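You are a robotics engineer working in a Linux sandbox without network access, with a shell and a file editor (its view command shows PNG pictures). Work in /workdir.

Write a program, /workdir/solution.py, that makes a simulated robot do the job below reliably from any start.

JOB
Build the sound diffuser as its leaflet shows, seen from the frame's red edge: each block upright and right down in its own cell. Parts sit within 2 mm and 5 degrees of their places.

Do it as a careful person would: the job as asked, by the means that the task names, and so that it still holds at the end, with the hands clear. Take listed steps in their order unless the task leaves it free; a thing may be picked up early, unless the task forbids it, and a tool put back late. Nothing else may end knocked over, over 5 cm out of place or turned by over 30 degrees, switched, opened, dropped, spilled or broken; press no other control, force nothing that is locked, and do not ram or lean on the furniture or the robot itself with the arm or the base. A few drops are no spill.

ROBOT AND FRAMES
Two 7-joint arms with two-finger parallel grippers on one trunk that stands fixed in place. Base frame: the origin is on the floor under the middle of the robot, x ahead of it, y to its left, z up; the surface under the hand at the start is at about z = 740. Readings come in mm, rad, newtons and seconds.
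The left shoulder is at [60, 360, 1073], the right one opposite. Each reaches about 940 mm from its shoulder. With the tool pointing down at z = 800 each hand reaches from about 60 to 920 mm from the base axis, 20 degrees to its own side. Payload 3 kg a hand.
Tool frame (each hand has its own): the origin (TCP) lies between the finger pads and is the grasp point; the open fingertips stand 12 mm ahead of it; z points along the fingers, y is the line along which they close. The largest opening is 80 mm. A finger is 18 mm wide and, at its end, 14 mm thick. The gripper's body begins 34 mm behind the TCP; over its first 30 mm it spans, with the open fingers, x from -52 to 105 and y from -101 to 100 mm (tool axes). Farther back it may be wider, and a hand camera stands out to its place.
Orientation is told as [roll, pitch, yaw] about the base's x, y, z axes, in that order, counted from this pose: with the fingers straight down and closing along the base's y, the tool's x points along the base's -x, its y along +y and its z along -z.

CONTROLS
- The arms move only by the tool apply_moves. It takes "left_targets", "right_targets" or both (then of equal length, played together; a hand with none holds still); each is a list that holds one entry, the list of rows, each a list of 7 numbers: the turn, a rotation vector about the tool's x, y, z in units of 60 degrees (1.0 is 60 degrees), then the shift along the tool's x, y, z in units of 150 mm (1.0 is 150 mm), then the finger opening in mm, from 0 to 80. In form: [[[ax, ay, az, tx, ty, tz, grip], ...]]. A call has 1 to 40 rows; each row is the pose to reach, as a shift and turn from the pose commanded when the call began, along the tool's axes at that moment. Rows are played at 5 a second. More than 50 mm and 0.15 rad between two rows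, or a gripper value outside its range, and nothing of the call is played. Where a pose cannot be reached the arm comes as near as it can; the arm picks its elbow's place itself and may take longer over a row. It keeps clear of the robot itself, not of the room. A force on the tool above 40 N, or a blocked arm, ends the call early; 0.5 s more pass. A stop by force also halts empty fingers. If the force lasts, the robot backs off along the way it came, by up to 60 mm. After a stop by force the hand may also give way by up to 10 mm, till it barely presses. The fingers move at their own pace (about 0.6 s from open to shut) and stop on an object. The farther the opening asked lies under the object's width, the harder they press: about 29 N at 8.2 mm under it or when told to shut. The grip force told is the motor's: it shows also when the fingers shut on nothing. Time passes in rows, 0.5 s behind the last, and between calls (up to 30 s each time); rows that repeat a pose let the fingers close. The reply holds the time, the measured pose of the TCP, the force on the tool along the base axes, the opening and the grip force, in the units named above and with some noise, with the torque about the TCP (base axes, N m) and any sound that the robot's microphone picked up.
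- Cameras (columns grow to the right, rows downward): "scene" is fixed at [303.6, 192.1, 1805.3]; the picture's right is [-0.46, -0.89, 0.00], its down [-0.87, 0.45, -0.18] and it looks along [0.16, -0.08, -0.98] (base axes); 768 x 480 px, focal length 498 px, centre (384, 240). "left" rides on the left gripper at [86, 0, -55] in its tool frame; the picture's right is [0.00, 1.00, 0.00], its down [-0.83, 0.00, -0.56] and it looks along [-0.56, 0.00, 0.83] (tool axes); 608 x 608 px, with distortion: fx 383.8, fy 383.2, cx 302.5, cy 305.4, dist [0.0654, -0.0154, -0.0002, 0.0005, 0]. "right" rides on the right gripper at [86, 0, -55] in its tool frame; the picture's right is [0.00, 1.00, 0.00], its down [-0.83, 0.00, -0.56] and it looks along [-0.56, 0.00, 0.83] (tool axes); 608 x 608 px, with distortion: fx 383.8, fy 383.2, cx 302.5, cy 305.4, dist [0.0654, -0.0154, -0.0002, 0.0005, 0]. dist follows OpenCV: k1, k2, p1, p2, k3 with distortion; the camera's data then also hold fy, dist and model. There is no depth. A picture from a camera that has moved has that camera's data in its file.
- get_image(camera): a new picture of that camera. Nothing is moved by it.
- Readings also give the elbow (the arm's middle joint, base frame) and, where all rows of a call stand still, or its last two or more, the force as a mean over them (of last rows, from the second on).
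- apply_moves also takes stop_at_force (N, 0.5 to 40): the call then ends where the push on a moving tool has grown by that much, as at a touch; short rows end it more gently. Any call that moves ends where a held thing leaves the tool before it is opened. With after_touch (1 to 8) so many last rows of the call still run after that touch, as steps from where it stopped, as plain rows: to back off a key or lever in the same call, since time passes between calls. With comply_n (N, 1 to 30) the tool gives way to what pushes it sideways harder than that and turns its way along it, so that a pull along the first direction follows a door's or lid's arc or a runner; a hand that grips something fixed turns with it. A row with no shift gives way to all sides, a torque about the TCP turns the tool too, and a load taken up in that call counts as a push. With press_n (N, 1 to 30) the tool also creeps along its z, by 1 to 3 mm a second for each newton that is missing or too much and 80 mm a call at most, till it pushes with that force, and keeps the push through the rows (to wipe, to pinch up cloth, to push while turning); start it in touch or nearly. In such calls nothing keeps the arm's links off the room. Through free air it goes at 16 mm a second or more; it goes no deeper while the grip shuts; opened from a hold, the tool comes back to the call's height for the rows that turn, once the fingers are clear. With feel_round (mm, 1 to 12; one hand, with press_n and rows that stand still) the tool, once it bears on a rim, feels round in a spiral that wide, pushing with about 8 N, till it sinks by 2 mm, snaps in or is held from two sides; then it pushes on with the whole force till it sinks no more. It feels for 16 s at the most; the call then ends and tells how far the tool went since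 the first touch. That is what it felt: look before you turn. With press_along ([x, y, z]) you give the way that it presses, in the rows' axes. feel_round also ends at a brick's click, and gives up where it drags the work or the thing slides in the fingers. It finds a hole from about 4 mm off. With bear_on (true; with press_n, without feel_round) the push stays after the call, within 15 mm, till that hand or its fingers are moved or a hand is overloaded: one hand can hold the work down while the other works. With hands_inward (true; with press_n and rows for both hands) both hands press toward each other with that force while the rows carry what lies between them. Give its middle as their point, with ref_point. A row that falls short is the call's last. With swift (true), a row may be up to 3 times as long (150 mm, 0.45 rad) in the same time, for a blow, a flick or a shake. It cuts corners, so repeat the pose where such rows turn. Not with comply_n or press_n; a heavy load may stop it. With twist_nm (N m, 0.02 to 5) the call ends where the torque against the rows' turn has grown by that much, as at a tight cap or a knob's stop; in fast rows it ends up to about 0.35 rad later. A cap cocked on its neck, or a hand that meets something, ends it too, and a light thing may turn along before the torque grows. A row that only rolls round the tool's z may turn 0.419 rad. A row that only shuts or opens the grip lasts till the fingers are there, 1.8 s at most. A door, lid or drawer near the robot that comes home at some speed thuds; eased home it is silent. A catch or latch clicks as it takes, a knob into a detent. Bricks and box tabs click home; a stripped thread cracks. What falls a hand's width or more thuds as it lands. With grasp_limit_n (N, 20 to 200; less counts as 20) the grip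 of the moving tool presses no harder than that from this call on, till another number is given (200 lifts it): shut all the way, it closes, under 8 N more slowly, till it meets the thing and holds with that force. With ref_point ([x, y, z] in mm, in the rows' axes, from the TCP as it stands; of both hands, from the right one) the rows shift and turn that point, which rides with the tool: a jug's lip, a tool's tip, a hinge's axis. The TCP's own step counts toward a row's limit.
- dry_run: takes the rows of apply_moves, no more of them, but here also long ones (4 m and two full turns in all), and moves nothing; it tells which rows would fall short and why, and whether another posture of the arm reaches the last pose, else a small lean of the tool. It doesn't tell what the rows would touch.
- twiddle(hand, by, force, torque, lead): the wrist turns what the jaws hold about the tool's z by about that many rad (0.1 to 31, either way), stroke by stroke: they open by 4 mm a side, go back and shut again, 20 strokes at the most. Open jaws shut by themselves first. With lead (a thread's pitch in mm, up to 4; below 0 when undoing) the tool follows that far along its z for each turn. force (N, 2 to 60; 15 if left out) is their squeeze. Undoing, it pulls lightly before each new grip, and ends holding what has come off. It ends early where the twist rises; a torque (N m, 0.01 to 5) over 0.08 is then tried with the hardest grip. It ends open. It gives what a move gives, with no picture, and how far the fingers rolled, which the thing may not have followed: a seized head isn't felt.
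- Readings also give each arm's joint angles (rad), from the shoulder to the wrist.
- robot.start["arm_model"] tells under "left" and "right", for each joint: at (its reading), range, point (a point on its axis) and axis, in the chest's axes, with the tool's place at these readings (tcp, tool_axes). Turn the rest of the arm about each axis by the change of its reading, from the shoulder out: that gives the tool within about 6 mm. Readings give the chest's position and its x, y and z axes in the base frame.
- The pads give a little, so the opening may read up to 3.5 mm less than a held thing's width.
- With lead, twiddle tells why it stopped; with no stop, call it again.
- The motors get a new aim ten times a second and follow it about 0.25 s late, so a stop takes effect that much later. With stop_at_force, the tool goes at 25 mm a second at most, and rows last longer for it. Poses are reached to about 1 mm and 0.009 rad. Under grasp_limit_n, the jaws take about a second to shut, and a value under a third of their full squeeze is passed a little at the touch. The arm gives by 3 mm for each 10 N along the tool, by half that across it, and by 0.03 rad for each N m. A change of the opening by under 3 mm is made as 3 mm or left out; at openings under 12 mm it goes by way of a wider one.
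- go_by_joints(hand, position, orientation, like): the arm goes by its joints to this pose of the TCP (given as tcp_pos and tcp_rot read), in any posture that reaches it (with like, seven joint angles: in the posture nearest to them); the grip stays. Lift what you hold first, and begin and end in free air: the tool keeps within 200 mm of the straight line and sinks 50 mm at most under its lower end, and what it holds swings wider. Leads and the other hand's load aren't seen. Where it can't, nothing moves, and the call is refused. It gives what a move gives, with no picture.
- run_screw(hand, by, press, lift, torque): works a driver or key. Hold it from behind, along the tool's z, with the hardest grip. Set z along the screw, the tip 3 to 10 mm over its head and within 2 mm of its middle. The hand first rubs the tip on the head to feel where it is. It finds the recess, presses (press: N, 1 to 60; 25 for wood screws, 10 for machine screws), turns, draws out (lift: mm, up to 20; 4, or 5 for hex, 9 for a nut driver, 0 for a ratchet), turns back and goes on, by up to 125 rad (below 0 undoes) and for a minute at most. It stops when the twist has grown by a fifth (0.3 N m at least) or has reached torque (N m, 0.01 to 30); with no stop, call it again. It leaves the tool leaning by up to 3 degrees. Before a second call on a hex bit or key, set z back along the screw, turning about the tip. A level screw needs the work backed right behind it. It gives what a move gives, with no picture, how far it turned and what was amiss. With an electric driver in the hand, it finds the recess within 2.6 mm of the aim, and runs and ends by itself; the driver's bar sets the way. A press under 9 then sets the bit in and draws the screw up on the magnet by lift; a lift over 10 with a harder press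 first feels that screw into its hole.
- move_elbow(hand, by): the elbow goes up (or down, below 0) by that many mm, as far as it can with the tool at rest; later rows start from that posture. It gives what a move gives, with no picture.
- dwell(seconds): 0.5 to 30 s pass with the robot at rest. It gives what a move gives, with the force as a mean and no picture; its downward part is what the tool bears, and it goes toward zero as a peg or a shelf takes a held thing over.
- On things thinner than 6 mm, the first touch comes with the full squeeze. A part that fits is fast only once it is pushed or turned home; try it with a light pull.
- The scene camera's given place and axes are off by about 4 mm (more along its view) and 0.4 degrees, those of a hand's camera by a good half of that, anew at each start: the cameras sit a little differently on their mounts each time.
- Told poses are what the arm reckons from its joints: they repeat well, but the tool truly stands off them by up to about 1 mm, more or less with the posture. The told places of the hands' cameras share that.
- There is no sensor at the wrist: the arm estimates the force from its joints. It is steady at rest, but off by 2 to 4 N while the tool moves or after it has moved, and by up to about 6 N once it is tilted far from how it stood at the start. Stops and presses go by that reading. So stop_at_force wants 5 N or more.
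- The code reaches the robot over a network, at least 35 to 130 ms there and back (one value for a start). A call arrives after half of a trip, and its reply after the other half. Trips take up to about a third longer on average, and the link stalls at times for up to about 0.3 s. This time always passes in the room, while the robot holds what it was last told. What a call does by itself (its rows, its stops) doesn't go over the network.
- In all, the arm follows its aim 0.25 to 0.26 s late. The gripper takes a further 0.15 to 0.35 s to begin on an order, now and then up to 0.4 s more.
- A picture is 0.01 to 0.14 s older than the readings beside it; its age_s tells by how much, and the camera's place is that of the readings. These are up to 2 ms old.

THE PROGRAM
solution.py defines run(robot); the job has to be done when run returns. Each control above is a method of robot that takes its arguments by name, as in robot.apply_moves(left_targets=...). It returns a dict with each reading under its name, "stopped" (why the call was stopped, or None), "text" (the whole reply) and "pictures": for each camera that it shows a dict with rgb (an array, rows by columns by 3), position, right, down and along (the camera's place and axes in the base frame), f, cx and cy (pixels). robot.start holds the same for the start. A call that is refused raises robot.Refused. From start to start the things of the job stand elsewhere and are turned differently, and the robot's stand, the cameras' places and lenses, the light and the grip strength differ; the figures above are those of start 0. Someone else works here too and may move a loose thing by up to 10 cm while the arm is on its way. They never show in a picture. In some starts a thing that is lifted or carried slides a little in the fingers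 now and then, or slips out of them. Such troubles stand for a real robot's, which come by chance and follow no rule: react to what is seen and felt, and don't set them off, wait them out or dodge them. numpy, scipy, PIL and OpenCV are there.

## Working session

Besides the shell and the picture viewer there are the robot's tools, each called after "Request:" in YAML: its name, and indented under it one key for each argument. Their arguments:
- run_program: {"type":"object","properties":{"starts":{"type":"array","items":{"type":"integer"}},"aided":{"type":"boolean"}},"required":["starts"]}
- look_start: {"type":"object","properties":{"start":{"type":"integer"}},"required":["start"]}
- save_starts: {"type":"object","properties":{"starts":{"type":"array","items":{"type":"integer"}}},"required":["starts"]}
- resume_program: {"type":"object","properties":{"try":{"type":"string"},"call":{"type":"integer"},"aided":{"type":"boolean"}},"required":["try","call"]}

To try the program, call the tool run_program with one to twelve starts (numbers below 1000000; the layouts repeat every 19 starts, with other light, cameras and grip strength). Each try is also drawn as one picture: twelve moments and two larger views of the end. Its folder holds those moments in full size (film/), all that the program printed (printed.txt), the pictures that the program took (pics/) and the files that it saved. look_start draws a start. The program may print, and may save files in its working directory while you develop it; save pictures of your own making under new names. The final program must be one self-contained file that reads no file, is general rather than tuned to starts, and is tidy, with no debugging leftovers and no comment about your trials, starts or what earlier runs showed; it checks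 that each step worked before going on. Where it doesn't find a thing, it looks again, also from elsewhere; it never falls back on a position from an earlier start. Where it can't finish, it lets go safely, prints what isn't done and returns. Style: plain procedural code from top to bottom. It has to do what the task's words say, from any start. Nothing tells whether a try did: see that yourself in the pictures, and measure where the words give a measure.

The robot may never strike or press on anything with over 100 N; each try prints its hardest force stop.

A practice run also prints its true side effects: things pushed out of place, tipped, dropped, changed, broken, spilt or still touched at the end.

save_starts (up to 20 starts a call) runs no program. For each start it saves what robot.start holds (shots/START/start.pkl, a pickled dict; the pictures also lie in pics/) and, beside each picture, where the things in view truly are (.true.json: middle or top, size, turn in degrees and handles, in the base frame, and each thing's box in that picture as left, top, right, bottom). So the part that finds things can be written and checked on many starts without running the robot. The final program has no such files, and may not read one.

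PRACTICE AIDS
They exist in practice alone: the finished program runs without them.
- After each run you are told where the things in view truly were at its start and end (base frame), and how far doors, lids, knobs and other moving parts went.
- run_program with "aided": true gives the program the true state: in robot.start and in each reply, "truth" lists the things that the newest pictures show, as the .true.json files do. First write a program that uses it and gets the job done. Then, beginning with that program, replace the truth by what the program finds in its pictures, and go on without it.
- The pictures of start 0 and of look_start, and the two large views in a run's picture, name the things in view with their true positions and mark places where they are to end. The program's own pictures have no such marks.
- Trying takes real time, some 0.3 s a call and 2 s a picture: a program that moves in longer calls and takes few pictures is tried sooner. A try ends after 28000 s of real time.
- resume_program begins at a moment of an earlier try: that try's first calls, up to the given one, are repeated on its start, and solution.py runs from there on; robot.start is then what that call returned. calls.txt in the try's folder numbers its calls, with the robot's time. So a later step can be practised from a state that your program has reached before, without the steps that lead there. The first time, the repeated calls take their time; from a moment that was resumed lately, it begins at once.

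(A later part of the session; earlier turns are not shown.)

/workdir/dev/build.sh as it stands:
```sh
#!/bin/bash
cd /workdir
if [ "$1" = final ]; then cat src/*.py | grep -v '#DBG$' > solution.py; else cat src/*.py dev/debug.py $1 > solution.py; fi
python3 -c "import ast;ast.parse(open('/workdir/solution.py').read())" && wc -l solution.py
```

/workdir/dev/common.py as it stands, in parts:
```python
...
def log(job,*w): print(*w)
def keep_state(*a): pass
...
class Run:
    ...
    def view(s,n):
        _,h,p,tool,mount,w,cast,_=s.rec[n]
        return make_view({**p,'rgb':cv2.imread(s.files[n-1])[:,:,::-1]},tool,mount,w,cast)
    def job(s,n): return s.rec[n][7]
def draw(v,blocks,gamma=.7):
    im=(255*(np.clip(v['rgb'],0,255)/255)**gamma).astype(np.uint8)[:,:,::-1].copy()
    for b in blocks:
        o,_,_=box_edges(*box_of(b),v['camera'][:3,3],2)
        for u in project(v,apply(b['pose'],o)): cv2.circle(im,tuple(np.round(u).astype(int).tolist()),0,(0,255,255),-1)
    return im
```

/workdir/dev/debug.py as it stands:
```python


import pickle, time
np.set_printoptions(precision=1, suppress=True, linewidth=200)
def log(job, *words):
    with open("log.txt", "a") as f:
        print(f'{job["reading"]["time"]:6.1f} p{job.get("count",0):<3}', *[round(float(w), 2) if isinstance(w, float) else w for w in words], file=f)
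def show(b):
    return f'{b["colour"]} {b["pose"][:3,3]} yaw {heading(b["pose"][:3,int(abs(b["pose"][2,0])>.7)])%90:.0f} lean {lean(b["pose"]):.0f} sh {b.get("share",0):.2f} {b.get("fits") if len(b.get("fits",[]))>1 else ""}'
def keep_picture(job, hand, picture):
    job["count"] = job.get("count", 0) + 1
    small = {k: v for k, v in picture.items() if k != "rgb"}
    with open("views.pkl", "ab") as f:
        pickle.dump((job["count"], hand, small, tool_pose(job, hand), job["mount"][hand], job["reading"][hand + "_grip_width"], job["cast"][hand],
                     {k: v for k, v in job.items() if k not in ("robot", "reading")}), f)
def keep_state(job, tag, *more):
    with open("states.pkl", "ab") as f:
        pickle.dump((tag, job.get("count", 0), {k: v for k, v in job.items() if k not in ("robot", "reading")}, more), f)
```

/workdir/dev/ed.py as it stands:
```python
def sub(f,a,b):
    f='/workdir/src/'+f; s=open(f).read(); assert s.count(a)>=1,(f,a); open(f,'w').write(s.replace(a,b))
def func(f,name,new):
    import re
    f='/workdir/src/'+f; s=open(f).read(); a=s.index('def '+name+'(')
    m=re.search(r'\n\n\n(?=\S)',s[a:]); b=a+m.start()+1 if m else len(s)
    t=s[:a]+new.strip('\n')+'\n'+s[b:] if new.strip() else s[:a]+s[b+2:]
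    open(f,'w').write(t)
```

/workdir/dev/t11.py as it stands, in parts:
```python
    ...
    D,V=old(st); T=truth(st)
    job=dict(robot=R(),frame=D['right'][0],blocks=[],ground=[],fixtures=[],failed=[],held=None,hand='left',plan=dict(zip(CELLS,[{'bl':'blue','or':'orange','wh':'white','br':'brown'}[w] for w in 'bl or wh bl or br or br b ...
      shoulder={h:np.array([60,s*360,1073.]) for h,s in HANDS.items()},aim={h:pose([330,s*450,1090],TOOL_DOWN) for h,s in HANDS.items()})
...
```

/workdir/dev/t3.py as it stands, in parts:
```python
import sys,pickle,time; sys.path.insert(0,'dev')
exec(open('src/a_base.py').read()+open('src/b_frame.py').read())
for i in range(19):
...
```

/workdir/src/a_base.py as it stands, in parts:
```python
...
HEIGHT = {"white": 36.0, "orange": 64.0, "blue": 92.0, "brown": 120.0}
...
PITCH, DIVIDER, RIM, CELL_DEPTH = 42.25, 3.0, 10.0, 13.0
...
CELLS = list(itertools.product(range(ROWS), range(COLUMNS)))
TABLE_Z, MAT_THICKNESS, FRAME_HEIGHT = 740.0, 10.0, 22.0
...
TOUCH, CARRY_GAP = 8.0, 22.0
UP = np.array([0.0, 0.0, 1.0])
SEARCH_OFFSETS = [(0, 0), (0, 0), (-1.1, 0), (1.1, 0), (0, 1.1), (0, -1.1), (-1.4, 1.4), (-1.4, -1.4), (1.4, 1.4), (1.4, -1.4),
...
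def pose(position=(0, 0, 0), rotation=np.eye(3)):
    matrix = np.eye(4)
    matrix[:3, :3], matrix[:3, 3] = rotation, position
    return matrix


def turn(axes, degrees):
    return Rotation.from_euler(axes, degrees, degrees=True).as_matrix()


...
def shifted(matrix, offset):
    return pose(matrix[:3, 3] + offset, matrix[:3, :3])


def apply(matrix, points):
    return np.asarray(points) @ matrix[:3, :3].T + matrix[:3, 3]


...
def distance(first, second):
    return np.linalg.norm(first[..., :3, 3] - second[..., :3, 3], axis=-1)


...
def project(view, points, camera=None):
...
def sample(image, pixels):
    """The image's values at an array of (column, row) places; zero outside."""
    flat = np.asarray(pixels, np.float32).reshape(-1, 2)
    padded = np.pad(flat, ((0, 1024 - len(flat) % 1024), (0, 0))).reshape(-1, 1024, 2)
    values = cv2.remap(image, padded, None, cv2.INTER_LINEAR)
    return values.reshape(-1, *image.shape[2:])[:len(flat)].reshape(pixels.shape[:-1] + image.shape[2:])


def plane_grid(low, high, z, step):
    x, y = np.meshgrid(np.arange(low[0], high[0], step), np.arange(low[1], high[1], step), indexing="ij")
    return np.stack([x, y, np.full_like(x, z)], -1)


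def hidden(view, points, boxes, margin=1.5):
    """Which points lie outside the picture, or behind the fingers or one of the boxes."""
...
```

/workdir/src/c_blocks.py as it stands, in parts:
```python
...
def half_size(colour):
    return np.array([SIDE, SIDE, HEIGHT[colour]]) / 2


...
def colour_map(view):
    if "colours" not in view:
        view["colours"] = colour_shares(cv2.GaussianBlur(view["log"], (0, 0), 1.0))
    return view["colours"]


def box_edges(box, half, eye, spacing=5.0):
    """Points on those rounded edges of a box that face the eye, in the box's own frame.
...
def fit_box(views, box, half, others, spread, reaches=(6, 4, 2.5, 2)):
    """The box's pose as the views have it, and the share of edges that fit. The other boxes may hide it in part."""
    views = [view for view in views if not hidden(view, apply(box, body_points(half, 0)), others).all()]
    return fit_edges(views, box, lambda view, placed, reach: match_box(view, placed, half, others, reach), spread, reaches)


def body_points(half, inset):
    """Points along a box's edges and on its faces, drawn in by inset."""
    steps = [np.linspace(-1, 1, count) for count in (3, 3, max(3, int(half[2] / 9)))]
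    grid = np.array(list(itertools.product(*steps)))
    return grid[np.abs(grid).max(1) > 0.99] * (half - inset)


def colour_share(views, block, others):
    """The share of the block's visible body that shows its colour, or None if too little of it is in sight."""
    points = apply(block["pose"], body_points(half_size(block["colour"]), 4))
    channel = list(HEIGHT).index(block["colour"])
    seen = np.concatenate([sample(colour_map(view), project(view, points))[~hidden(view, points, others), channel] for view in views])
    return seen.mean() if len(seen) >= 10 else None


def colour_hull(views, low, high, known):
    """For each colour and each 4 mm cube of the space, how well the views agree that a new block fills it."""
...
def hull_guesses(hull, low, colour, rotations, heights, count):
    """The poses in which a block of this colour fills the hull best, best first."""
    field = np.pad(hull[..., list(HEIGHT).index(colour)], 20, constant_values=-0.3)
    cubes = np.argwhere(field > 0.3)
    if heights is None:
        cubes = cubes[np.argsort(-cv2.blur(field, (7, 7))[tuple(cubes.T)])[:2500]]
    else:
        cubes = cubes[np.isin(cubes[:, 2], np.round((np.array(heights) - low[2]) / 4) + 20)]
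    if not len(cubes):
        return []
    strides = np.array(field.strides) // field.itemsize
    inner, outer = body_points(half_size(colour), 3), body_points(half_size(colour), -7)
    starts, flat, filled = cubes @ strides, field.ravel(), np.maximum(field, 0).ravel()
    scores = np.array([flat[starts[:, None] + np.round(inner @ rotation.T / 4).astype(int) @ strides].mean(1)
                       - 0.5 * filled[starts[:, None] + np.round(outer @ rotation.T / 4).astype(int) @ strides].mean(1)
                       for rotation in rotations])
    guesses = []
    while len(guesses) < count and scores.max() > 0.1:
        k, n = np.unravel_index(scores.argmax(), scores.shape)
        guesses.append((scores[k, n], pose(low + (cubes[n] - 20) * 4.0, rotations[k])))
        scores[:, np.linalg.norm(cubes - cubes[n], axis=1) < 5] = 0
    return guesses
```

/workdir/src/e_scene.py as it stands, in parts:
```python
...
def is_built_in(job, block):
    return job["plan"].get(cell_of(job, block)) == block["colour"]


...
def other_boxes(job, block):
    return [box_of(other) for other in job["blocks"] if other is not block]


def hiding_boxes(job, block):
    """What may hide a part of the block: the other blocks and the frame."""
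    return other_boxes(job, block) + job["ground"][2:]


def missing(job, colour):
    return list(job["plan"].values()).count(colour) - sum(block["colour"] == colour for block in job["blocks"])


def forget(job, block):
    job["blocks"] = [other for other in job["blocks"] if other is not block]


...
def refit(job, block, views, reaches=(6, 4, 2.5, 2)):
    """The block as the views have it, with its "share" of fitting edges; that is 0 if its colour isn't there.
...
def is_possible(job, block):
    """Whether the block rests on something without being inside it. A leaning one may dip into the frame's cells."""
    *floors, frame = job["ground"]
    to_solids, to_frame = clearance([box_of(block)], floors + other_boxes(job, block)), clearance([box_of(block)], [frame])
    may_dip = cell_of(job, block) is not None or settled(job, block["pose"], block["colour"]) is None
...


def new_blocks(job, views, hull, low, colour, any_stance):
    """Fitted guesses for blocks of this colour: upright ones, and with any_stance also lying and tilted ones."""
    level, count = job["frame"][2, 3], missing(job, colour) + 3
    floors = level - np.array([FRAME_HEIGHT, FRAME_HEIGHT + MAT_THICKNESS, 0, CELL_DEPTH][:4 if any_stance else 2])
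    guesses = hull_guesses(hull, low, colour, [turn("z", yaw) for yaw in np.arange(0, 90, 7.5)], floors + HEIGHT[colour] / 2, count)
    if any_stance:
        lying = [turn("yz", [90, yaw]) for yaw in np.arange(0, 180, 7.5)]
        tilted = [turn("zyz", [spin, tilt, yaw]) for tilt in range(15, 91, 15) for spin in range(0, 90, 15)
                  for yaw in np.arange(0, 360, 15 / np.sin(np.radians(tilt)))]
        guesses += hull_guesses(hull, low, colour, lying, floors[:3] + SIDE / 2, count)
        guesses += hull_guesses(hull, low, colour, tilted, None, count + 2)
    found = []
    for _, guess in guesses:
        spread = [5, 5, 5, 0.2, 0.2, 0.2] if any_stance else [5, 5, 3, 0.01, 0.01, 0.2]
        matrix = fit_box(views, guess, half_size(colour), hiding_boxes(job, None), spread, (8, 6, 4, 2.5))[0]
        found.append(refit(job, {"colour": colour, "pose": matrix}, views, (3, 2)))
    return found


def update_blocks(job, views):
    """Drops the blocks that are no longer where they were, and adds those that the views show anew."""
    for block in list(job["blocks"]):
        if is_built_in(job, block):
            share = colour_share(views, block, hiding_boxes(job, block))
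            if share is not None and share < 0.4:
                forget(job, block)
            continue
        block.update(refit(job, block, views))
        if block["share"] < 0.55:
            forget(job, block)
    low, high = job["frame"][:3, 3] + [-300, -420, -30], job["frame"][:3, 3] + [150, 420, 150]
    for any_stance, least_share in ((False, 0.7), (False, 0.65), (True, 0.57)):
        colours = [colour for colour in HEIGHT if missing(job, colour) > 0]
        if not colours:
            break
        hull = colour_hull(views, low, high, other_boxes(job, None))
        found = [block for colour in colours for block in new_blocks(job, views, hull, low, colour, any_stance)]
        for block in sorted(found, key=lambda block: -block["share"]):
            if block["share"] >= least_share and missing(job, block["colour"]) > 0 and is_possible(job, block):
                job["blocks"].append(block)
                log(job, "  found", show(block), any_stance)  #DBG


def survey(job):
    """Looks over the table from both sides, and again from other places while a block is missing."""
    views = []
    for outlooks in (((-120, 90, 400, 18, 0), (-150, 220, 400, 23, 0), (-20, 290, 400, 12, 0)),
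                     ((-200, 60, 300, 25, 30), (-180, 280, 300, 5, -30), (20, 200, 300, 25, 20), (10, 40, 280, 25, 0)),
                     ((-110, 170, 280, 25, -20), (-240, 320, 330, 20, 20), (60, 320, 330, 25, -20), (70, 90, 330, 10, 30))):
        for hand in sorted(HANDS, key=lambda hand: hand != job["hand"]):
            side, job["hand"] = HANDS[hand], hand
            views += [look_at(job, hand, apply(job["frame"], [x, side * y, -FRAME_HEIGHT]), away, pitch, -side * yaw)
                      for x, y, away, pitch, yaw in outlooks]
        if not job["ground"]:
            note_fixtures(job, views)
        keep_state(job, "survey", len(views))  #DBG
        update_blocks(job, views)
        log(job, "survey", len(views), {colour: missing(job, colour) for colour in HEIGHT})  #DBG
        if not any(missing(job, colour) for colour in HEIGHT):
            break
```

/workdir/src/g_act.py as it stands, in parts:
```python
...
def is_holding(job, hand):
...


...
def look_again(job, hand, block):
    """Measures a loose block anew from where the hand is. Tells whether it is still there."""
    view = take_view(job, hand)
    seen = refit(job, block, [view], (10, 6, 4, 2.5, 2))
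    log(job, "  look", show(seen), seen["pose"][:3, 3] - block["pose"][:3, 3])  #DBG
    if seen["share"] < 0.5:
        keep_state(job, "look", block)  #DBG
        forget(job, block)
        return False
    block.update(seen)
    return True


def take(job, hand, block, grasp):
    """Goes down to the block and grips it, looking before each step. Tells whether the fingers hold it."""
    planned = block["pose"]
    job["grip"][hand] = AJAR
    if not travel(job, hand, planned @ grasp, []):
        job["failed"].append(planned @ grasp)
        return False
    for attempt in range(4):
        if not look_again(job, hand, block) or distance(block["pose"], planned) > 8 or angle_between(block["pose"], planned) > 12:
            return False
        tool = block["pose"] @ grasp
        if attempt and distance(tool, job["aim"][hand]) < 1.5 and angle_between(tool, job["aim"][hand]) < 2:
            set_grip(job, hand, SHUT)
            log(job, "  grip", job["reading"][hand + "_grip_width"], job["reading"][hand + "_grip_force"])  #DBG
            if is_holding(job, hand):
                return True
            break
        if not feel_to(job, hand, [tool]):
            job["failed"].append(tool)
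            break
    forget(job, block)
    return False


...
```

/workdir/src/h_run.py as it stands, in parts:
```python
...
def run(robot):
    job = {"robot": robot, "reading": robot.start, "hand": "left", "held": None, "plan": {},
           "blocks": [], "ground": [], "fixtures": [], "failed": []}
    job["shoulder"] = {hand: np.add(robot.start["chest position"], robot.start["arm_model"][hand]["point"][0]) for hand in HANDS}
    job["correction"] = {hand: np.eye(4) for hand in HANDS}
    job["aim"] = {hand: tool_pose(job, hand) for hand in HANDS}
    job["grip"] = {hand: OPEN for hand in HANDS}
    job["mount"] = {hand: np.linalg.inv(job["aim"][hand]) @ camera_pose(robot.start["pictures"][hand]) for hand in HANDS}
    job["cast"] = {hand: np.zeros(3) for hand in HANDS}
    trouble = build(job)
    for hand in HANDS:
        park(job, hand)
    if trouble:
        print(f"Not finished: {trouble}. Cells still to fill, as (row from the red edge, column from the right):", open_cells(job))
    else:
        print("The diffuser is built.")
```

```bash
cd /workdir && cat > dev/t15.py <<'E'
from common import *
R=Run(sys.argv[1])
print([(s[0],s[1],s[3] if s[0]=='survey' else '') for s in R.states])
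ims=[draw(R.view(n),R.job(n)['blocks']) for n in map(int,sys.argv[2:])]
while len(ims)%3: ims.append(ims[0]*0)
cv2.imwrite('/workdir/tmp/a.png',cv2.resize(np.vstack([np.hstack(ims[i:i+3]) for i in range(0,len(ims),3)]),None,fx=.8,fy=.8,interpolation=cv2.INTER_AREA))
E
cd dev && python3 t15.py 013_start0 49 50 51 52 53 54; cut -c1-150 ../runs/013_start5/log.txt | grep -v "found\|move ended" | awk '/TRANSFER|down|survey|SLID|dry/' | cut -c1-140
```

```text
[('survey', 17, (6,)), ('survey', 25, (14,)), ('survey', 33, (22,)), ('survey', 54, (6,)), ('survey', 62, (14,)), ('survey', 70, (22,))]
  57.8 p17  survey 6 {'white': 0, 'orange': 0, 'blue': 0, 'brown': 0}
  57.8 p17  TRANSFER right white [ 391.7 -123.2  768.7] yaw 25 lean 0 sh 0.86 [0.86, 0.59, 0.61] grasp [ 0.  0. 11.] yaw 25 tilt 0 to (1, 3)
  81.3 p21    down [ 0.1  0.1 -0.3] [-0.9, 0.7, 1.0]
  83.6 p22  TRANSFER right white [ 410.1 -239.3  768.7] yaw 52 lean 0 sh 0.88 [0.88, 0.61, 0.63] grasp [ 0.  0. 11.] yaw -38 tilt 0 to (0, 2
 104.4 p26    down [ 0.   0.3 -0.1] [-1.1, -0.3, 0.2]
 106.9 p27  TRANSFER right white [ 393.  -352.1  768.7] yaw 48 lean 0 sh 0.79 [0.79, 0.55, 0.59] grasp [ 0.  0. 11.] yaw -42 tilt 8 to (2, 0
 127.2 p31    down [ 0.6  0.4 -0.3] [0.3, 2.3, 1.1]
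 129.4 p32  TRANSFER right white [385.8  92.4 768.7] yaw 88 lean 0 sh 0.79 [0.79, 0.65, 0.6] grasp [ 0.  0. 16.] yaw -2 tilt 0 to (2, 4) 0
 154.6 p36    down [-0.2  0.6  0.3] [-1.3, 0.8, 0.7]
 157.1 p37  TRANSFER right orange [385.8  18.2 782.7] yaw 4 lean 0 sh 0.87  grasp [ 0.  0. 21.] yaw 4 tilt 0 to (2, 2) 0
 178.4 p41    down [0. 0. 0.] [0.5, 0.4, -0.2]
 180.9 p42  TRANSFER right orange [461.   92.2 782.7] yaw 89 lean 0 sh 0.89  grasp [ 0.  0. 21.] yaw -1 tilt 0 to (1, 5) 90
 195.1 p45    hold 0.81 SLID 0.98 0 0 [ 0.2 -0.2 -0.7] [ 0.2 -0.9 -0.1]
 203.0 p46    down [0.5 0.4 0.1] [0.2, -1.1, 0.1]
 205.5 p47  dry run right [ 386.1 -452.3  803.7] [ 565.8 -285.4  812.7] right hand would fall short: row 7, 8 (row 7: joint 7 at its end (1 
 205.5 p47  TRANSFER right orange [460.7  18.3 782.7] yaw 86 lean 0 sh 0.89  grasp [ 0.  0. 21.] yaw -4 tilt 8 to (0, 4) 0
 234.5 p55  survey 6 {'white': 0, 'orange': 0, 'blue': 0, 'brown': 0}
 234.5 p55  TRANSFER left orange [459.6  13.1 782.7] yaw 88 lean 0 sh 0.84  grasp [ 0.  0. 21.] yaw -2 tilt 8 to (0, 4) 0
 248.4 p58    hold 0.8 SLID 1.0 0 0 [-2.4  0.2  1.2] [-0.1  0.3 -0. ]
 258.4 p59    down [ 0.3 -0.1 -0.4] [-2.2, 0.7, 3.6]
 264.8 p60  TRANSFER right orange [ 385.7 -452.2  782.7] yaw 86 lean 0 sh 0.85  grasp [ 0.  0. 21.] yaw -4 tilt 0 to (1, 0) -90
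 278.1 p63    hold 0.87 SLID 1.0 0 0 [-0.7  0.3  0.3] [-0.6  0.7  0.2]
 287.0 p64    down [-0.1  0.4  0.1] [0.7, 0.2, -0.2]
 289.2 p65  TRANSFER right orange [ 458.8 -356.3  782.7] yaw 75 lean 0 sh 0.89  grasp [ 0.  0. 30.] yaw -15 tilt 0 to (0, 1) 0
 310.6 p69    down [ 0.2 -0.  -0.7] [-0.3, 0.6, -0.5]
 312.9 p70  TRANSFER right blue [535.9  18.1 796.7] yaw 0 lean 0 sh 0.89  grasp [ 0.  0. 35.] yaw 0 tilt 0 to (0, 3) 0
 332.6 p74    down [ 0.1  0.4 -0.2] [-0.2, 0.0, -0.9]
 334.7 p75  TRANSFER right blue [ 460.8 -452.   796.7] yaw 0 lean 0 sh 0.91  grasp [ 0.  0. 35.] yaw 0 tilt 0 to (2, 1) 0
 356.4 p79    down [ 0.4  0.6 12.4] [-1.1, -0.1, -0.7]
 362.1 p80    down [-0.1 -0.3 -0.4] [0.1, 0.9, -0.4]
 364.2 p81  TRANSFER right blue [ 535.7 -378.4  796.7] yaw 86 lean 0 sh 0.90  grasp [ 0.  0. 35.] yaw -4 tilt 0 to (1, 2) 0
 388.5 p85    down [ 0.7  0.3 -0.5] [1.4, -0.6, -1.0]
 390.8 p86  TRANSFER right blue [ 535.7 -452.4  796.7] yaw 4 lean 0 sh 0.92  grasp [ 0.  0. 35.] yaw 4 tilt 8 to (0, 0) 0
 411.2 p90    down [0.1 0.3 0. ] [-0.2, 1.2, 1.5]
 413.3 p91  TRANSFER right blue [535.9  91.8 796.7] yaw 3 lean 0 sh 0.84  grasp [ 0.  0. 39.] yaw 3 tilt 8 to (2, 5) 0
 434.7 p95    down [ 0.5 -0.2 -1.4] [-1.0, -0.1, -0.1]
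 437.0 p96  TRANSFER right brown [ 610.5 -378.5  810.7] yaw 1 lean 0 sh 0.95  grasp [ 0.  0. 49.] yaw 1 tilt 0 to (2, 3) 0
 458.5 p100   down [ 0.4  0.1 -0.2] [0.0, -0.7, -0.2]
 460.4 p101 TRANSFER right brown [610.8  92.  810.7] yaw 88 lean 0 sh 0.90  grasp [ 0.  0. 49.] yaw -2 tilt 0 to (0, 5) 0
 481.0 p105   down [ 0.3  0.2 -0.8] [0.5, 0.4, 0.3]
 483.2 p106 TRANSFER right brown [610.7  18.1 810.7] yaw 3 lean 0 sh 0.87  grasp [ 0.  0. 49.] yaw 3 tilt 0 to (1, 4) 0
 504.7 p110   down [ 0.4  0.8 -0.8] [-0.2, -0.2, 0.6]
 507.0 p111 TRANSFER right brown [ 610.6 -452.4  810.7] yaw 86 lean 0 sh 0.94  grasp [ 0.  0. 49.] yaw -4 tilt 0 to (1, 1) 0
 525.6 p115   hold 0.84 SLID 0.98 0 0 [ 0.6 -0.   0.7] [ 0.1  0.6 -0.1]
 531.0 p115   down [ 0.5 -0.3  0. ] [-0.1, 0.3, 0.4]
 547.3 p122 survey 6 {'white': 0, 'orange': 0, 'blue': 0, 'brown': 0}
```

View /workdir/tmp/a.png

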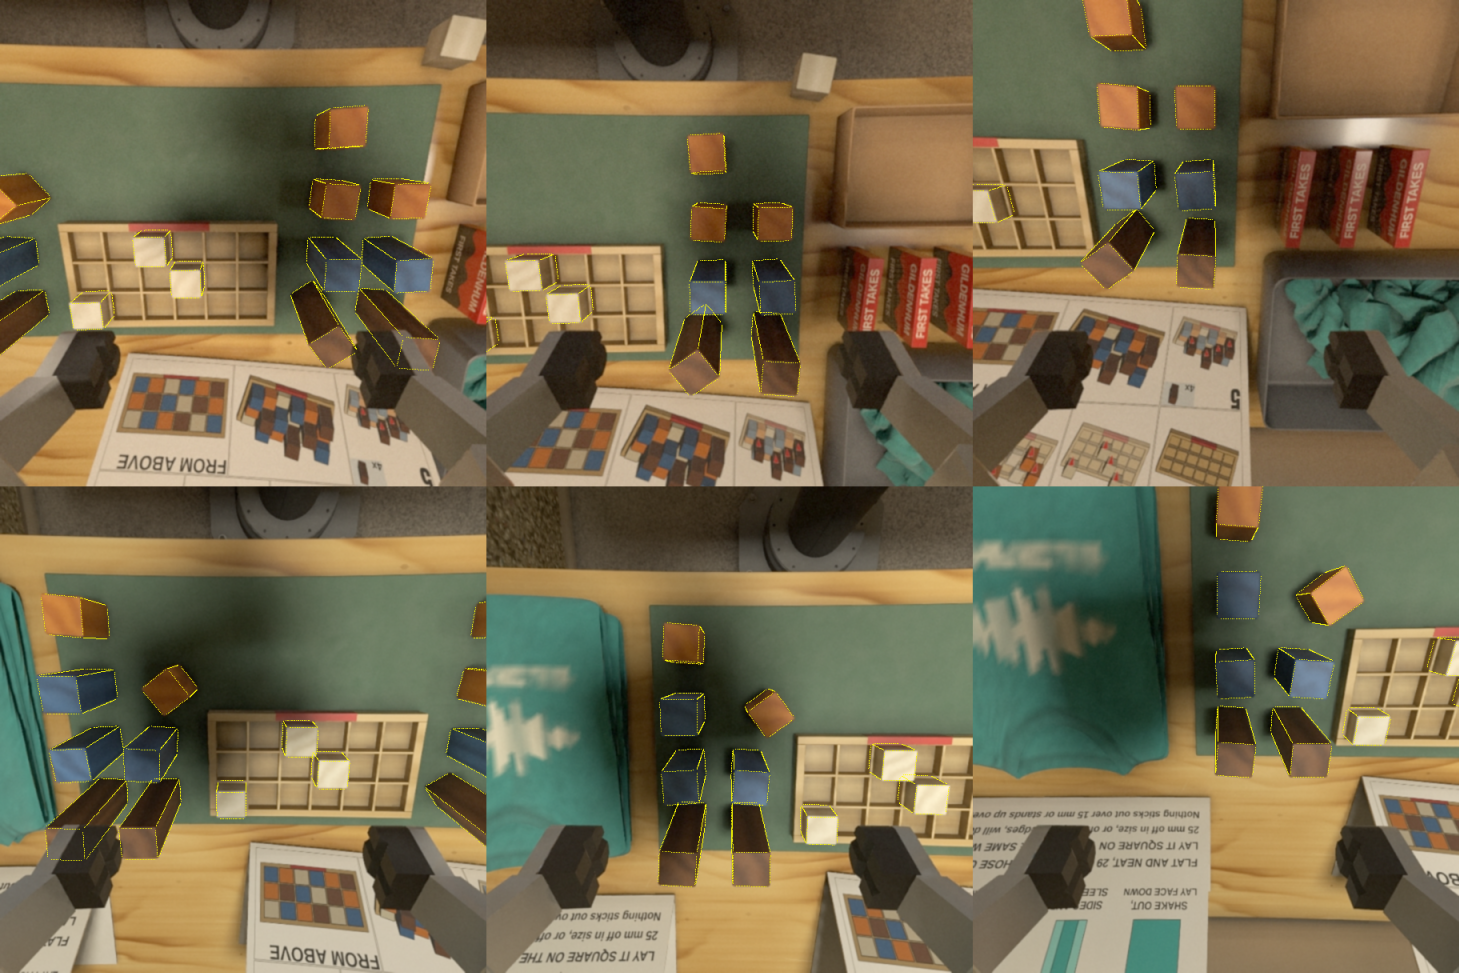

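```bash
cd /workdir/dev && cat > t16.py <<'E'
from common import *
R=Run('013_start0')
tag,n,job,more=R.states[3]
V=[R.view(k) for k in range(n-more[0]+1,n+1)]
T=[t for t in json.load(open('/workdir/shots/0/pics/000_scene.true.json'))['things'] if t['centre'][0]<320]
print(T)
c=np.array(T[0]['centre'],float)
for v in V:
    p=project(v,c); 
    if not hidden(v,c[None],[])[0]:
        l=sample(v['log'],project(v,c+np.array([[0,0,0],[5,5,19],[-5,-5,19]])));print(p,l-l[:,1:2],l.max(1),sample(colour_map(v),p[None]))
low, high = job["frame"][:3, 3] + [-300, -420, -30], job["frame"][:3, 3] + [150, 420, 150]
hull=colour_hull(V,low,high,other_boxes(job,None))
i=np.round((c-low)/4).astype(int);print(hull[i[0]-6:i[0]+7:2,i[1]-6:i[1]+7:2,i[2],0])
for a in (False,True):
    for b in new_blocks(job,V,hull,low,'white',a): print(a,show(b),is_possible(job,b))
E
python3 t16.py
```

```text
[{'name': 'white diffuser block', 'centre': [301.0, 287.0, 759.0], 'size': [38.0, 38.0, 36.0], 'yaw': 81.0, 'tilt': 90, 'foot_top_z': [740.0, 778.0], 'box': [332, 349, 356, 373]}]
[564.79  55.06] [[ 0.12  0.   -0.26]
 [ 0.11  0.   -0.22]
 [ 0.12  0.   -0.25]] [5.25 5.3  5.23] [[1. 0. 0. 0.]]
[406.    99.32] [[ 0.13  0.   -0.24]
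 [ 0.12  0.   -0.23]
 [ 0.13  0.   -0.25]] [5.09 5.16 5.04] [[1. 0. 0. 0.]]
[[ 1.    1.    1.    1.    1.    1.    1.  ]
 [ 1.    1.    1.    1.    1.    1.    1.  ]
 [ 1.    0.84  1.    1.    1.    1.    1.  ]
 [ 0.58  1.    1.    1.    1.    1.    1.  ]
 [-0.38  1.    1.    1.    1.    1.   -0.05]
 [-0.84  0.05  0.49  0.74  0.36  0.12 -1.24]
 [-1.5  -1.5  -1.5  -1.5  -1.5  -1.5  -1.5 ]]
False white [288.31 289.62 758.4 ] yaw 81 lean 0 sh 0.45 [0.45, 0.41, 0.35] True
False white [281.27 226.74 768.4 ] yaw 0 lean 0 sh 0.39 [0.39, 0.37, 0.38] False
False white [285.71 306.4  758.4 ] yaw 24 lean 0 sh 0.25 [0.25, 0.2, 0.2] True
False white [283.18 264.25 758.4 ] yaw 54 lean 0 sh 0.35 [0.35, 0.31, 0.28] True
True white [288.31 289.62 758.4 ] yaw 81 lean 0 sh 0.45 [0.45, 0.41, 0.35] True
True white [283.57 229.93 772.37] yaw 88 lean 10 sh 0.45 [0.45, 0.41, 0.37] False
True white [288.18 302.91 759.87] yaw 27 lean 13 sh 0.35 [0.35, 0.3, 0.31] False
True white [301.08 279.19 780.39] yaw 27 lean 5 sh 0.38 [0.38, 0.34, 0.31] False
True white [289.21 289.07 759.4 ] yaw 81 lean 90 sh 0.42 [0.4, 0.42, 0.41] True
True white [287.57 306.48 759.29] yaw 25 lean 87 sh 0.30 [0.3, 0.22, 0.3] False
True white [284.23 231.6  773.14] yaw 1 lean 82 sh 0.52 [0.52, 0.43, 0.48] False
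True white [280.04 266.24 758.92] yaw 1 lean 90 sh 0.36 [0.36, 0.27, 0.29] False
True white [ 684.02 -346.05  870.83] yaw 3 lean 44 sh 0.51 [0.51, 0.5, 0.38] False
True white [ 655.51 -345.98  903.17] yaw 86 lean 38 sh 0.66 [0.65, 0.57, 0.66] False
True white [289.2  289.06 759.4 ] yaw 81 lean 90 sh 0.43 [0.43, 0.35, 0.41] True
True white [ 681.72 -345.58  873.13] yaw 3 lean 44 sh 0.58 [0.58, 0.43, 0.39] False
True white [697.97 -47.23 908.5 ] yaw 88 lean 83 sh 0.35 [0.35, 0.32, 0.25] False
True white [287.95 226.06 778.16] yaw 90 lean 89 sh 0.57 [0.51, 0.57, 0.56] False
```

```bash
cd /workdir && awk '$1>=205 && $1<=265' runs/013_start5/log.txt | cut -c1-220; ls runs/013_start5; sed -n 1,3p runs/013_start5/calls.txt | cut -c1-200; awk 'NR>=135 && NR<=150' runs/013_start5/calls.txt | cut -c1-200
```

```text
 205.5 p47    look orange [566.4 -74.3 791.7] yaw 90 lean 0 sh 0.87  [ 0.5 -0.1 -0. ]
 205.5 p47  dry run right [ 386.1 -452.3  803.7] [ 565.8 -285.4  812.7] right hand would fall short: row 7, 8 (row 7: joint 7 at its end (1 is at the shoulder); short by 2.0 mm and 0.07 rad; another posture of the arm re
 205.5 p47  TRANSFER right orange [460.7  18.3 782.7] yaw 86 lean 0 sh 0.89  grasp [ 0.  0. 21.] yaw -4 tilt 8 to (0, 4) 0
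 209.3 p48    look orange [460.2  18.4 782.7] yaw 86 lean 0 sh 0.97  [-0.6  0.1  0. ]
 214.4 p49    look orange [460.6  18.3 782.7] yaw 86 lean 0 sh 0.97  [ 0.4 -0.1  0. ]
 216.1 p49    grip 37.6 26.8
 217.6 p49  move ended right stopped in row 5 (right hand): the held thing left the tool; the commanded  [-63.1 135.  -33. ] 3.86
 234.5 p55    found orange [459.6  13.1 782.7] yaw 88 lean 0 sh 0.84  False
 234.5 p55  survey 6 {'white': 0, 'orange': 0, 'blue': 0, 'brown': 0}
 234.5 p55  TRANSFER left orange [459.6  13.1 782.7] yaw 88 lean 0 sh 0.84  grasp [ 0.  0. 21.] yaw -2 tilt 8 to (0, 4) 0
 237.8 p56    look orange [459.4  13.5 782.7] yaw 88 lean 0 sh 0.85  [-0.2  0.4  0. ]
 242.7 p57    look orange [459.4  13.4 782.7] yaw 89 lean 0 sh 0.95  [ 0.  -0.1 -0. ]
 244.8 p57    grip 37.6 27.1
 248.4 p58    hold 0.8 SLID 1.0 0 0 [-2.4  0.2  1.2] [-0.1  0.3 -0. ]
 253.0 p59    hold 1.0  0.96 0 0 [ 0.3  0.1 -0.1] [ 0.   0.1 -0. ]
 253.0 p59    frame 0.77 [ 0.  -0.1  0.1] (0, 0)
 254.4 p59      line up [ 2.1  0.6 -0. ]
 256.0 p59      line up [ 0.1  0.2 -0. ]
 258.4 p59  move ended left stopped in row 9 (left hand): the force on the tool changed by as much as w [-1.3 -0.5  4.6] 0.34
 258.4 p59    down [ 0.3 -0.1 -0.4] [-2.2, 0.7, 3.6]
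 260.7 p60    look orange [ 523.2 -116.8  791.7] yaw 90 lean 0 sh 0.78  [-0.5 -0.4 -0. ]
 264.8 p60  TRANSFER right orange [ 385.7 -452.2  782.7] yaw 86 lean 0 sh 0.85  grasp [ 0.  0. 21.] yaw -4 tilt 0 to (1, 0) -90
calls.txt
film
film.png
log.txt
pics
printed.txt
solution.py
states.pkl
views.pkl
1 3.2 s apply_moves
2 5.1 s apply_moves
3 5.2 s get_image
135 205.5 s apply_moves
136 205.5 s get_image
137 205.7 s dry_run
138 205.7 s dry_run
139 209.3 s apply_moves
140 209.5 s get_image
141 214.4 s apply_moves
142 214.4 s get_image
143 216.1 s apply_moves
144 217.6 s apply_moves
145 218.9 s apply_moves
146 219.9 s apply_moves
147 222.6 s apply_moves
148 222.6 s get_image
149 224.2 s apply_moves
150 224.2 s get_image
```

```bash
cd /workdir/dev && cat > e.py <<'E'
from ed import *
sub('c_blocks.py','''def body_points(half, inset):''','''def snap_to_edges(views, box, half, others):
    """The box, shifted sideways and turned about the vertical to where the views show most of its edges."""
    shifts = plane_grid((-18, -18), (19, 19), 0.0, 3.0).reshape(-1, 3)
    turns = [pose(box[:3, 3], turn("z", yaw) @ box[:3, :3]) for yaw in np.arange(-45, 45, 7.5)]
    scores = np.zeros((len(turns), len(shifts)))
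    for view in views:
        if hidden(view, box[None, :3, 3], [])[0]:
            continue
        slopes = [cv2.Sobel(view["rgb"], -1, *order) / view["level"] for order in ((1, 0), (0, 1))]
        edges = cv2.GaussianBlur(np.minimum(np.linalg.norm(np.concatenate(slopes, -1), axis=-1), 1.5), (0, 0), 1.5)
        for score, turned in zip(scores, turns):
            points = apply(turned, box_edges(turned, half, view["camera"][:3, 3])[0])
            seen = sample(edges, project(view, points + shifts[:, None]))
            score += (seen * ~hidden(view, points, others)).mean(1)
    k, n = np.unravel_index(scores.argmax(), scores.shape)
    return shifted(turns[k], shifts[n])


def body_points(half, inset):''')
sub('e_scene.py','''        guesses += hull_guesses(hull, low, colour, tilted, None, count + 2)
    found = []
    for _, guess in guesses:
''','''        guesses += hull_guesses(hull, low, colour, tilted, None, count + 2)
        guesses += [snap_to_edges(views, guess, half_size(colour), hiding_boxes(job, None)) for guess in guesses]
    found = []
    for guess in guesses:
''')
sub('c_blocks.py','guesses.append((scores[k, n], pose(low + (cubes[n] - 20) * 4.0, rotations[k])))','guesses.append(pose(low + (cubes[n] - 20) * 4.0, rotations[k]))')
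E
python3 e.py && time python3 t16.py | tail -30
```

```text
False white [285.71 306.4  758.4 ] yaw 24 lean 0 sh 0.25 [0.25, 0.2, 0.2] True
False white [283.18 264.25 758.4 ] yaw 54 lean 0 sh 0.35 [0.35, 0.31, 0.28] True
True white [288.31 289.62 758.4 ] yaw 81 lean 0 sh 0.45 [0.45, 0.41, 0.35] True
True white [283.57 229.93 772.37] yaw 88 lean 10 sh 0.45 [0.45, 0.41, 0.37] False
True white [288.18 302.91 759.87] yaw 27 lean 13 sh 0.35 [0.35, 0.3, 0.31] False
True white [301.08 279.19 780.39] yaw 27 lean 5 sh 0.38 [0.38, 0.34, 0.31] False
True white [289.21 289.07 759.4 ] yaw 81 lean 90 sh 0.42 [0.4, 0.42, 0.41] True
True white [287.57 306.48 759.29] yaw 25 lean 87 sh 0.30 [0.3, 0.22, 0.3] False
True white [284.23 231.6  773.14] yaw 1 lean 82 sh 0.52 [0.52, 0.43, 0.48] False
True white [280.04 266.24 758.92] yaw 1 lean 90 sh 0.36 [0.36, 0.27, 0.29] False
True white [ 684.02 -346.05  870.83] yaw 3 lean 44 sh 0.51 [0.51, 0.5, 0.38] False
True white [ 655.51 -345.98  903.17] yaw 86 lean 38 sh 0.66 [0.65, 0.57, 0.66] False
True white [289.2  289.06 759.4 ] yaw 81 lean 90 sh 0.43 [0.43, 0.35, 0.41] True
True white [ 681.72 -345.58  873.13] yaw 3 lean 44 sh 0.58 [0.58, 0.43, 0.39] False
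True white [697.97 -47.23 908.5 ] yaw 88 lean 83 sh 0.35 [0.35, 0.32, 0.25] False
True white [287.95 226.06 778.16] yaw 90 lean 89 sh 0.57 [0.51, 0.57, 0.56] False
True white [300.9  287.16 759.4 ] yaw 81 lean 90 sh 0.85 [0.68, 0.85, 0.53] True
True white [274.63 247.2  763.25] yaw 35 lean 0 sh 0.39 [0.39, 0.34, 0.36] False
True white [300.9  287.16 759.4 ] yaw 81 lean 90 sh 0.86 [0.67, 0.53, 0.86] True
True white [300.91 287.16 759.4 ] yaw 81 lean 90 sh 0.85 [0.63, 0.48, 0.85] True
True white [300.76 287.38 758.97] yaw 81 lean 90 sh 0.85 [0.59, 0.85, 0.62] True
True white [300.45 287.84 757.92] yaw 81 lean 90 sh 0.85 [0.59, 0.85, 0.72] True
True white [282.41 219.16 769.57] yaw 0 lean 89 sh 0.54 [0.54, 0.49, 0.46] False
True white [300.91 287.16 759.4 ] yaw 81 lean 90 sh 0.89 [0.89, 0.48, 0.62] True
True white [ 698.43 -359.3   863.86] yaw 88 lean 35 sh 0.60 [0.6, 0.46, 0.37] False
True white [ 655.12 -345.23  903.65] yaw 89 lean 86 sh 0.68 [0.68, 0.56, 0.66] False
True white [300.91 287.16 759.4 ] yaw 81 lean 90 sh 0.89 [0.89, 0.48, 0.62] True
True white [ 681.84 -348.49  869.97] yaw 68 lean 39 sh 0.56 [0.56, 0.44, 0.5] False
True white [691.98 -28.22 900.14] yaw 58 lean 79 sh 0.33 [0.33, 0.3, 0.3] False
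True white [285.3  221.17 768.99] yaw 0 lean 82 sh 0.61 [0.53, 0.61, 0.53] True
real	0m4.915s
user	0m4.925s
sys	0m0.233s
```

```bash
cd /workdir/dev && cat > e.py <<'E'
from ed import *
func('e_scene.py','update_blocks','''
def update_blocks(job, views):
    """Drops the blocks that are no longer where they were, and adds those that the views show anew.

    A find counts less each time that the hand came up empty at its place.
    """
    for block in list(job["blocks"]):
        if is_built_in(job, block):
            share = colour_share(views, block, hiding_boxes(job, block))
            if share is not None and share < 0.4:
                log(job, "  seated block gone", show(block), share)  #DBG
                forget(job, block)
            continue
        block.update(refit(job, block, views))
        if block["share"] < SURE:
            forget(job, block)
    low, high = job["frame"][:3, 3] + [-330, -440, -30], job["frame"][:3, 3] + [170, 440, 150]
    for any_stance, least_share in ((False, 0.7), (False, SURE), (True, 0.57)):
        colours = [colour for colour in HEIGHT if missing(job, colour) > 0]
        if not colours:
            break
        hull = colour_hull(views, low, high, other_boxes(job, None))
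        found = [block for colour in colours for block in new_blocks(job, views, hull, low, colour, any_stance)]
        for block in found:
            block["share"] -= 0.07 * sum(distance(block["pose"], place) < 8 for place in job["empty"])
        for block in sorted(found, key=lambda block: -block["share"]):
            if block["share"] >= least_share and missing(job, block["colour"]) > 0 and is_possible(job, block):
                job["blocks"].append(block)
                log(job, "  found", show(block), any_stance)  #DBG
''')
sub('e_scene.py','''        if not any(missing(job, colour) for colour in HEIGHT):
            break''','''        if sum(is_built_in(job, block) or block["share"] >= SURE for block in job["blocks"]) == len(CELLS):
            break''')
sub('e_scene.py','while a block is missing.','while a block is missing or in doubt.')
sub('a_base.py','UP = np.array','SURE = 0.65\nUP = np.array')
sub('g_act.py','''        keep_state(job, "look", block)  #DBG
''','''        keep_state(job, "look", block)  #DBG
        job["empty"].append(block["pose"])
''')
sub('g_act.py','''            if is_holding(job, hand):
                return True
            break''','''            if is_holding(job, hand):
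                return True
            job["empty"].append(block["pose"])
            break''')
sub('h_run.py','"failed": []}','"failed": [], "empty": []}')
E
python3 e.py && sed -i "s/failed=\[\],/failed=[],empty=[],/" t11.py && ./build.sh && time python3 t11.py 0 9 | cut -c1-900
```

```text
1224 solution.py
mat (np.float64(-230.0), np.float64(-318.0), np.float64(318.0))
== 0 8.31911826133728 {'white': 1, 'orange': 0, 'blue': 0, 'brown': 0}
   brown [ 610.85 -301.13  810.61] yaw 87 lean 0 sh 0.95  73.1
   blue [535.68 242.53 794.29] yaw 3 lean 0 sh 0.90  1.8
   orange [460.29 242.45 779.82] yaw 0 lean 0 sh 0.88  2.3
   brown [604.09 155.75 810.61] yaw 36 lean 0 sh 0.85  86.5
   white [ 386.23 -227.46  768.61] yaw 90 lean 0 sh 0.84 [0.84, 0.68, 0.61] 0.8
   white [ 366.19 -119.73  768.62] yaw 5 lean 0 sh 0.82 [0.82, 0.61, 0.66] 0.7
   white [391.57  38.07 768.61] yaw 67 lean 0 sh 0.81 [0.81, 0.56, 0.65] 0.7
l:wh/wh d7 t0 y5>0 (0, 2) | r:wh/wh d7 t0 y67>0 (1, 3) | l:wh/wh d2 t0 y-0>-90 (2, 0) | STUCK white
0.30228114128112793
mat (np.float64(-230.0), np.float64(-318.0), np.float64(318.0))
== 9 7.308613538742065 {'white': 0, 'orange': 0, 'blue': 0, 'brown': 0}
   brown [ 711.17 -402.03  810.16] yaw 87 lean 0 sh 0.94  74.0
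   blue [636.17 142.49 794.38] yaw 4 lean 0 sh 0.88  1.7
   white [ 461.31 -262.2   768.16] yaw 32 lean 0 sh 0.85 [0.85, 0.52, 0.62] 0.4
   brown [705.47  45.27 810.15] yaw 27 lean 0 sh 0.83  96.9
   white [ 486.07 -328.09  768.16] yaw 90 lean 0 sh 0.81 [0.81, 0.59, 0.68] 0.2
   white [489.18 -72.25 768.16] yaw 10 lean 0 sh 0.72 [0.72, 0.51, 0.55] 0.3
   white [421.64 160.54 763.61] yaw 90 lean 22 sh 0.91 [0.91, 0.78, 0.57] 0.8
r:wh/wh d7 t0 y10>0 (1, 3) | r:wh/wh d7 t0 y-58>0 (0, 2) | r:wh/wh d7 t0 y-0>90 (2, 4) | r:wh/wh d2 t0 y-0>-90 (2, 0) | r:or/or d11 t0 y4>0 (2, 2) | r:or/or d11 t0 y-26>-90 (1, 0) | r:or/or d11 t8 y-4>0 (0, 4) | r:or/or d11 t0 y-0>0 (0, 1) | r:or/or d2 t0 y4>0 (array([ 476., -113.,  782.]), np.float64(0.0)) | r:or/or d2 t15 y0>90 (1, 5) | r:bl/bl d11 t0 y0>0 (2, 1) | r:bl/bl d11 t0 y-4>0 (1, 2) | r:bl/bl d11 t8 y3>0 (0, 0) | r:bl/bl d7 t8 y-0>0 (0, 3) | r:bl/bl d7 t8 y4>90 (2, 5) | r:br/br d11 t0 y1>0 (2, 3) | r:br/br d11 t0 y-3>0 (1, 1) | l:br/br d11 t0 y-3>0 (0, 5) | l:br/br d11 t0 y27>0 (1, 4) | 2.589635133743286
real	0m19.213s
user	0m19.417s
sys	0m0.446s
```

```bash
cd /workdir/dev && cat > e.py <<'E'
from ed import *
func('e_scene.py','new_blocks','''
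def new_blocks(job, views, hull, low, colour, any_stance):
    """Fitted guesses for blocks of this colour: upright ones, and with any_stance also lying and tilted ones."""
    half, others, count = half_size(colour), hiding_boxes(job, None), missing(job, colour) + 3
    floors = job["frame"][2, 3] - np.array([FRAME_HEIGHT, FRAME_HEIGHT + MAT_THICKNESS, 0, CELL_DEPTH])
    upright = [turn("z", yaw) for yaw in np.arange(0, 90, 7.5)]
    if any_stance:
        lying = [turn("yz", [90, yaw]) for yaw in np.arange(0, 180, 7.5)]
        tilted = [turn("zyz", [spin, tilt, yaw]) for tilt in range(15, 91, 15) for spin in range(0, 90, 15)
                  for yaw in np.arange(0, 360, 15 / np.sin(np.radians(tilt)))]
        guesses = (hull_guesses(hull, low, colour, upright, floors + half[2], count)
                   + hull_guesses(hull, low, colour, lying, floors[:3] + half[0], count)
                   + hull_guesses(hull, low, colour, tilted, None, count + 2))
        guesses += [snap_to_edges(views, guess, half, others) for guess in guesses]
        spread = [5, 5, 5, 0.2, 0.2, 0.2]
    else:
        guesses = [guess for floor in floors[:2] for guess in hull_guesses(hull, low, colour, upright, [floor + half[2]], count)]
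        spread = [5, 5, 0.5, 0.01, 0.01, 0.2]
    fitted = [fit_box(views, guess, half, others, spread, (8, 6, 4, 2.5))[0] for guess in guesses]
    return [refit(job, {"colour": colour, "pose": matrix}, views, (3, 2)) for matrix in fitted]
''')
E
python3 e.py && ./build.sh && time python3 t11.py 0 9 1 13 7 | cut -c1-100 | grep -v "^r:\|^l:\|^mat"
```

```text
1225 solution.py
== 0 10.356382608413696 {'white': 1, 'orange': 0, 'blue': 0, 'brown': 0}
   brown [ 610.85 -301.13  810.61] yaw 87 lean 0 sh 0.95  73.1
   brown [604.09 155.75 810.61] yaw 36 lean 0 sh 0.85  86.5
   white [ 386.22 -227.46  768.61] yaw 90 lean 0 sh 0.84 [0.84, 0.69, 0.61] 0.8
   white [391.57  38.07 768.61] yaw 67 lean 0 sh 0.81 [0.81, 0.56, 0.64] 0.7
   white [ 366.19 -119.73  768.62] yaw 5 lean 0 sh 0.81 [0.81, 0.62, 0.66] 0.7
0.30838894844055176
== 9 9.336466550827026 {'white': 0, 'orange': 0, 'blue': 0, 'brown': 0}
   brown [ 711.16 -402.02  810.16] yaw 87 lean 0 sh 0.94  74.0
   white [ 461.32 -262.2   768.16] yaw 32 lean 0 sh 0.85 [0.85, 0.51, 0.62] 0.4
   brown [705.47  45.27 810.15] yaw 27 lean 0 sh 0.83  96.9
   white [ 486.07 -328.09  768.16] yaw 90 lean 0 sh 0.80 [0.8, 0.58, 0.68] 0.2
   white [489.17 -72.25 768.16] yaw 10 lean 0 sh 0.71 [0.71, 0.5, 0.55] 0.3
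   white [421.64 160.54 763.61] yaw 90 lean 22 sh 0.91 [0.91, 0.78, 0.57] 0.8
== 1 4.265684127807617 {'white': 0, 'orange': 0, 'blue': 0, 'brown': 0}
   white [456.11 134.92 769.07] yaw 34 lean 0 sh 0.96 [0.96, 0.77, 0.62] 2.2
   brown [709.37  92.78 811.06] yaw 87 lean 0 sh 0.95  2.1
   blue [ 636.71 -451.04  797.06] yaw 4 lean 0 sh 0.94  1.6
   brown [ 711.55 -450.68  811.06] yaw 87 lean 0 sh 0.93  72.7
   brown [ 711.24 -376.8   811.06] yaw 1 lean 0 sh 0.93  1.6
   blue [634.65  18.9  797.06] yaw 1 lean 0 sh 0.93  1.9
   blue [ 561.94 -451.23  797.06] yaw 1 lean 0 sh 0.93  1.6
   brown [709.71  19.09 811.06] yaw 3 lean 0 sh 0.91  72.9
   orange [559.75  18.55 783.07] yaw 86 lean 0 sh 0.87  1.7
   orange [579.08 136.87 783.06] yaw 89 lean 0 sh 0.87  2.4
   white [ 486.17 -294.55  769.06] yaw 4 lean 0 sh 0.86 [0.86, 0.64, 0.65] 1.2
   white [479.41 -99.89 769.06] yaw 31 lean 0 sh 0.84 [0.84, 0.6, 0.67] 1.2
   blue [634.35  92.55 797.06] yaw 3 lean 0 sh 0.83  2.0
   orange [484.69  18.15 783.07] yaw 4 lean 0 sh 0.82  1.7
   white [ 486.4  -377.59  769.06] yaw 90 lean 0 sh 0.79 [0.79, 0.7, 0.59] 1.2
== 13 4.004335403442383 {'white': 0, 'orange': 0, 'blue': 0, 'brown': 0}
   brown [ 661.34 -401.61  809.83] yaw 87 lean 0 sh 0.93  98.6
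   brown [660.4   68.45 809.83] yaw 3 lean 0 sh 0.92  73.6
   white [446.87 -22.97 767.83] yaw 15 lean 0 sh 0.85 [0.85, 0.63, 0.64] 0.2
   white [435.58 141.61 767.83] yaw 87 lean 0 sh 0.84 [0.84, 0.64, 0.68] 0.6
   white [ 449.95 -187.22  767.83] yaw 24 lean 0 sh 0.83 [0.83, 0.66, 0.56] 0.3
   white [ 436.35 -328.08  767.83] yaw 90 lean 0 sh 0.72 [0.72, 0.58, 0.57] 0.4
== 7 4.0988829135894775 {'white': 0, 'orange': 0, 'blue': 0, 'brown': 0}
   brown [ 610.99 -401.79  810.83] yaw 86 lean 0 sh 0.94  73.8
   brown [611.    68.58 810.83] yaw 3 lean 0 sh 0.89  73.4
   white [ 386.34 -244.71  768.83] yaw 4 lean 0 sh 0.87 [0.87, 0.72, 0.54] 0.9
   white [385.92 -14.61 768.83] yaw 90 lean 0 sh 0.83 [0.83, 0.57, 0.64] 0.9
   white [364.88 154.65 768.84] yaw 63 lean 0 sh 0.76 [0.76, 0.61, 0.65] 1.1
   white [ 386.32 -327.71  768.83] yaw 90 lean 0 sh 0.75 [0.75, 0.58, 0.66] 0.9
real	0m42.489s
user	0m42.423s
sys	0m0.696s
```

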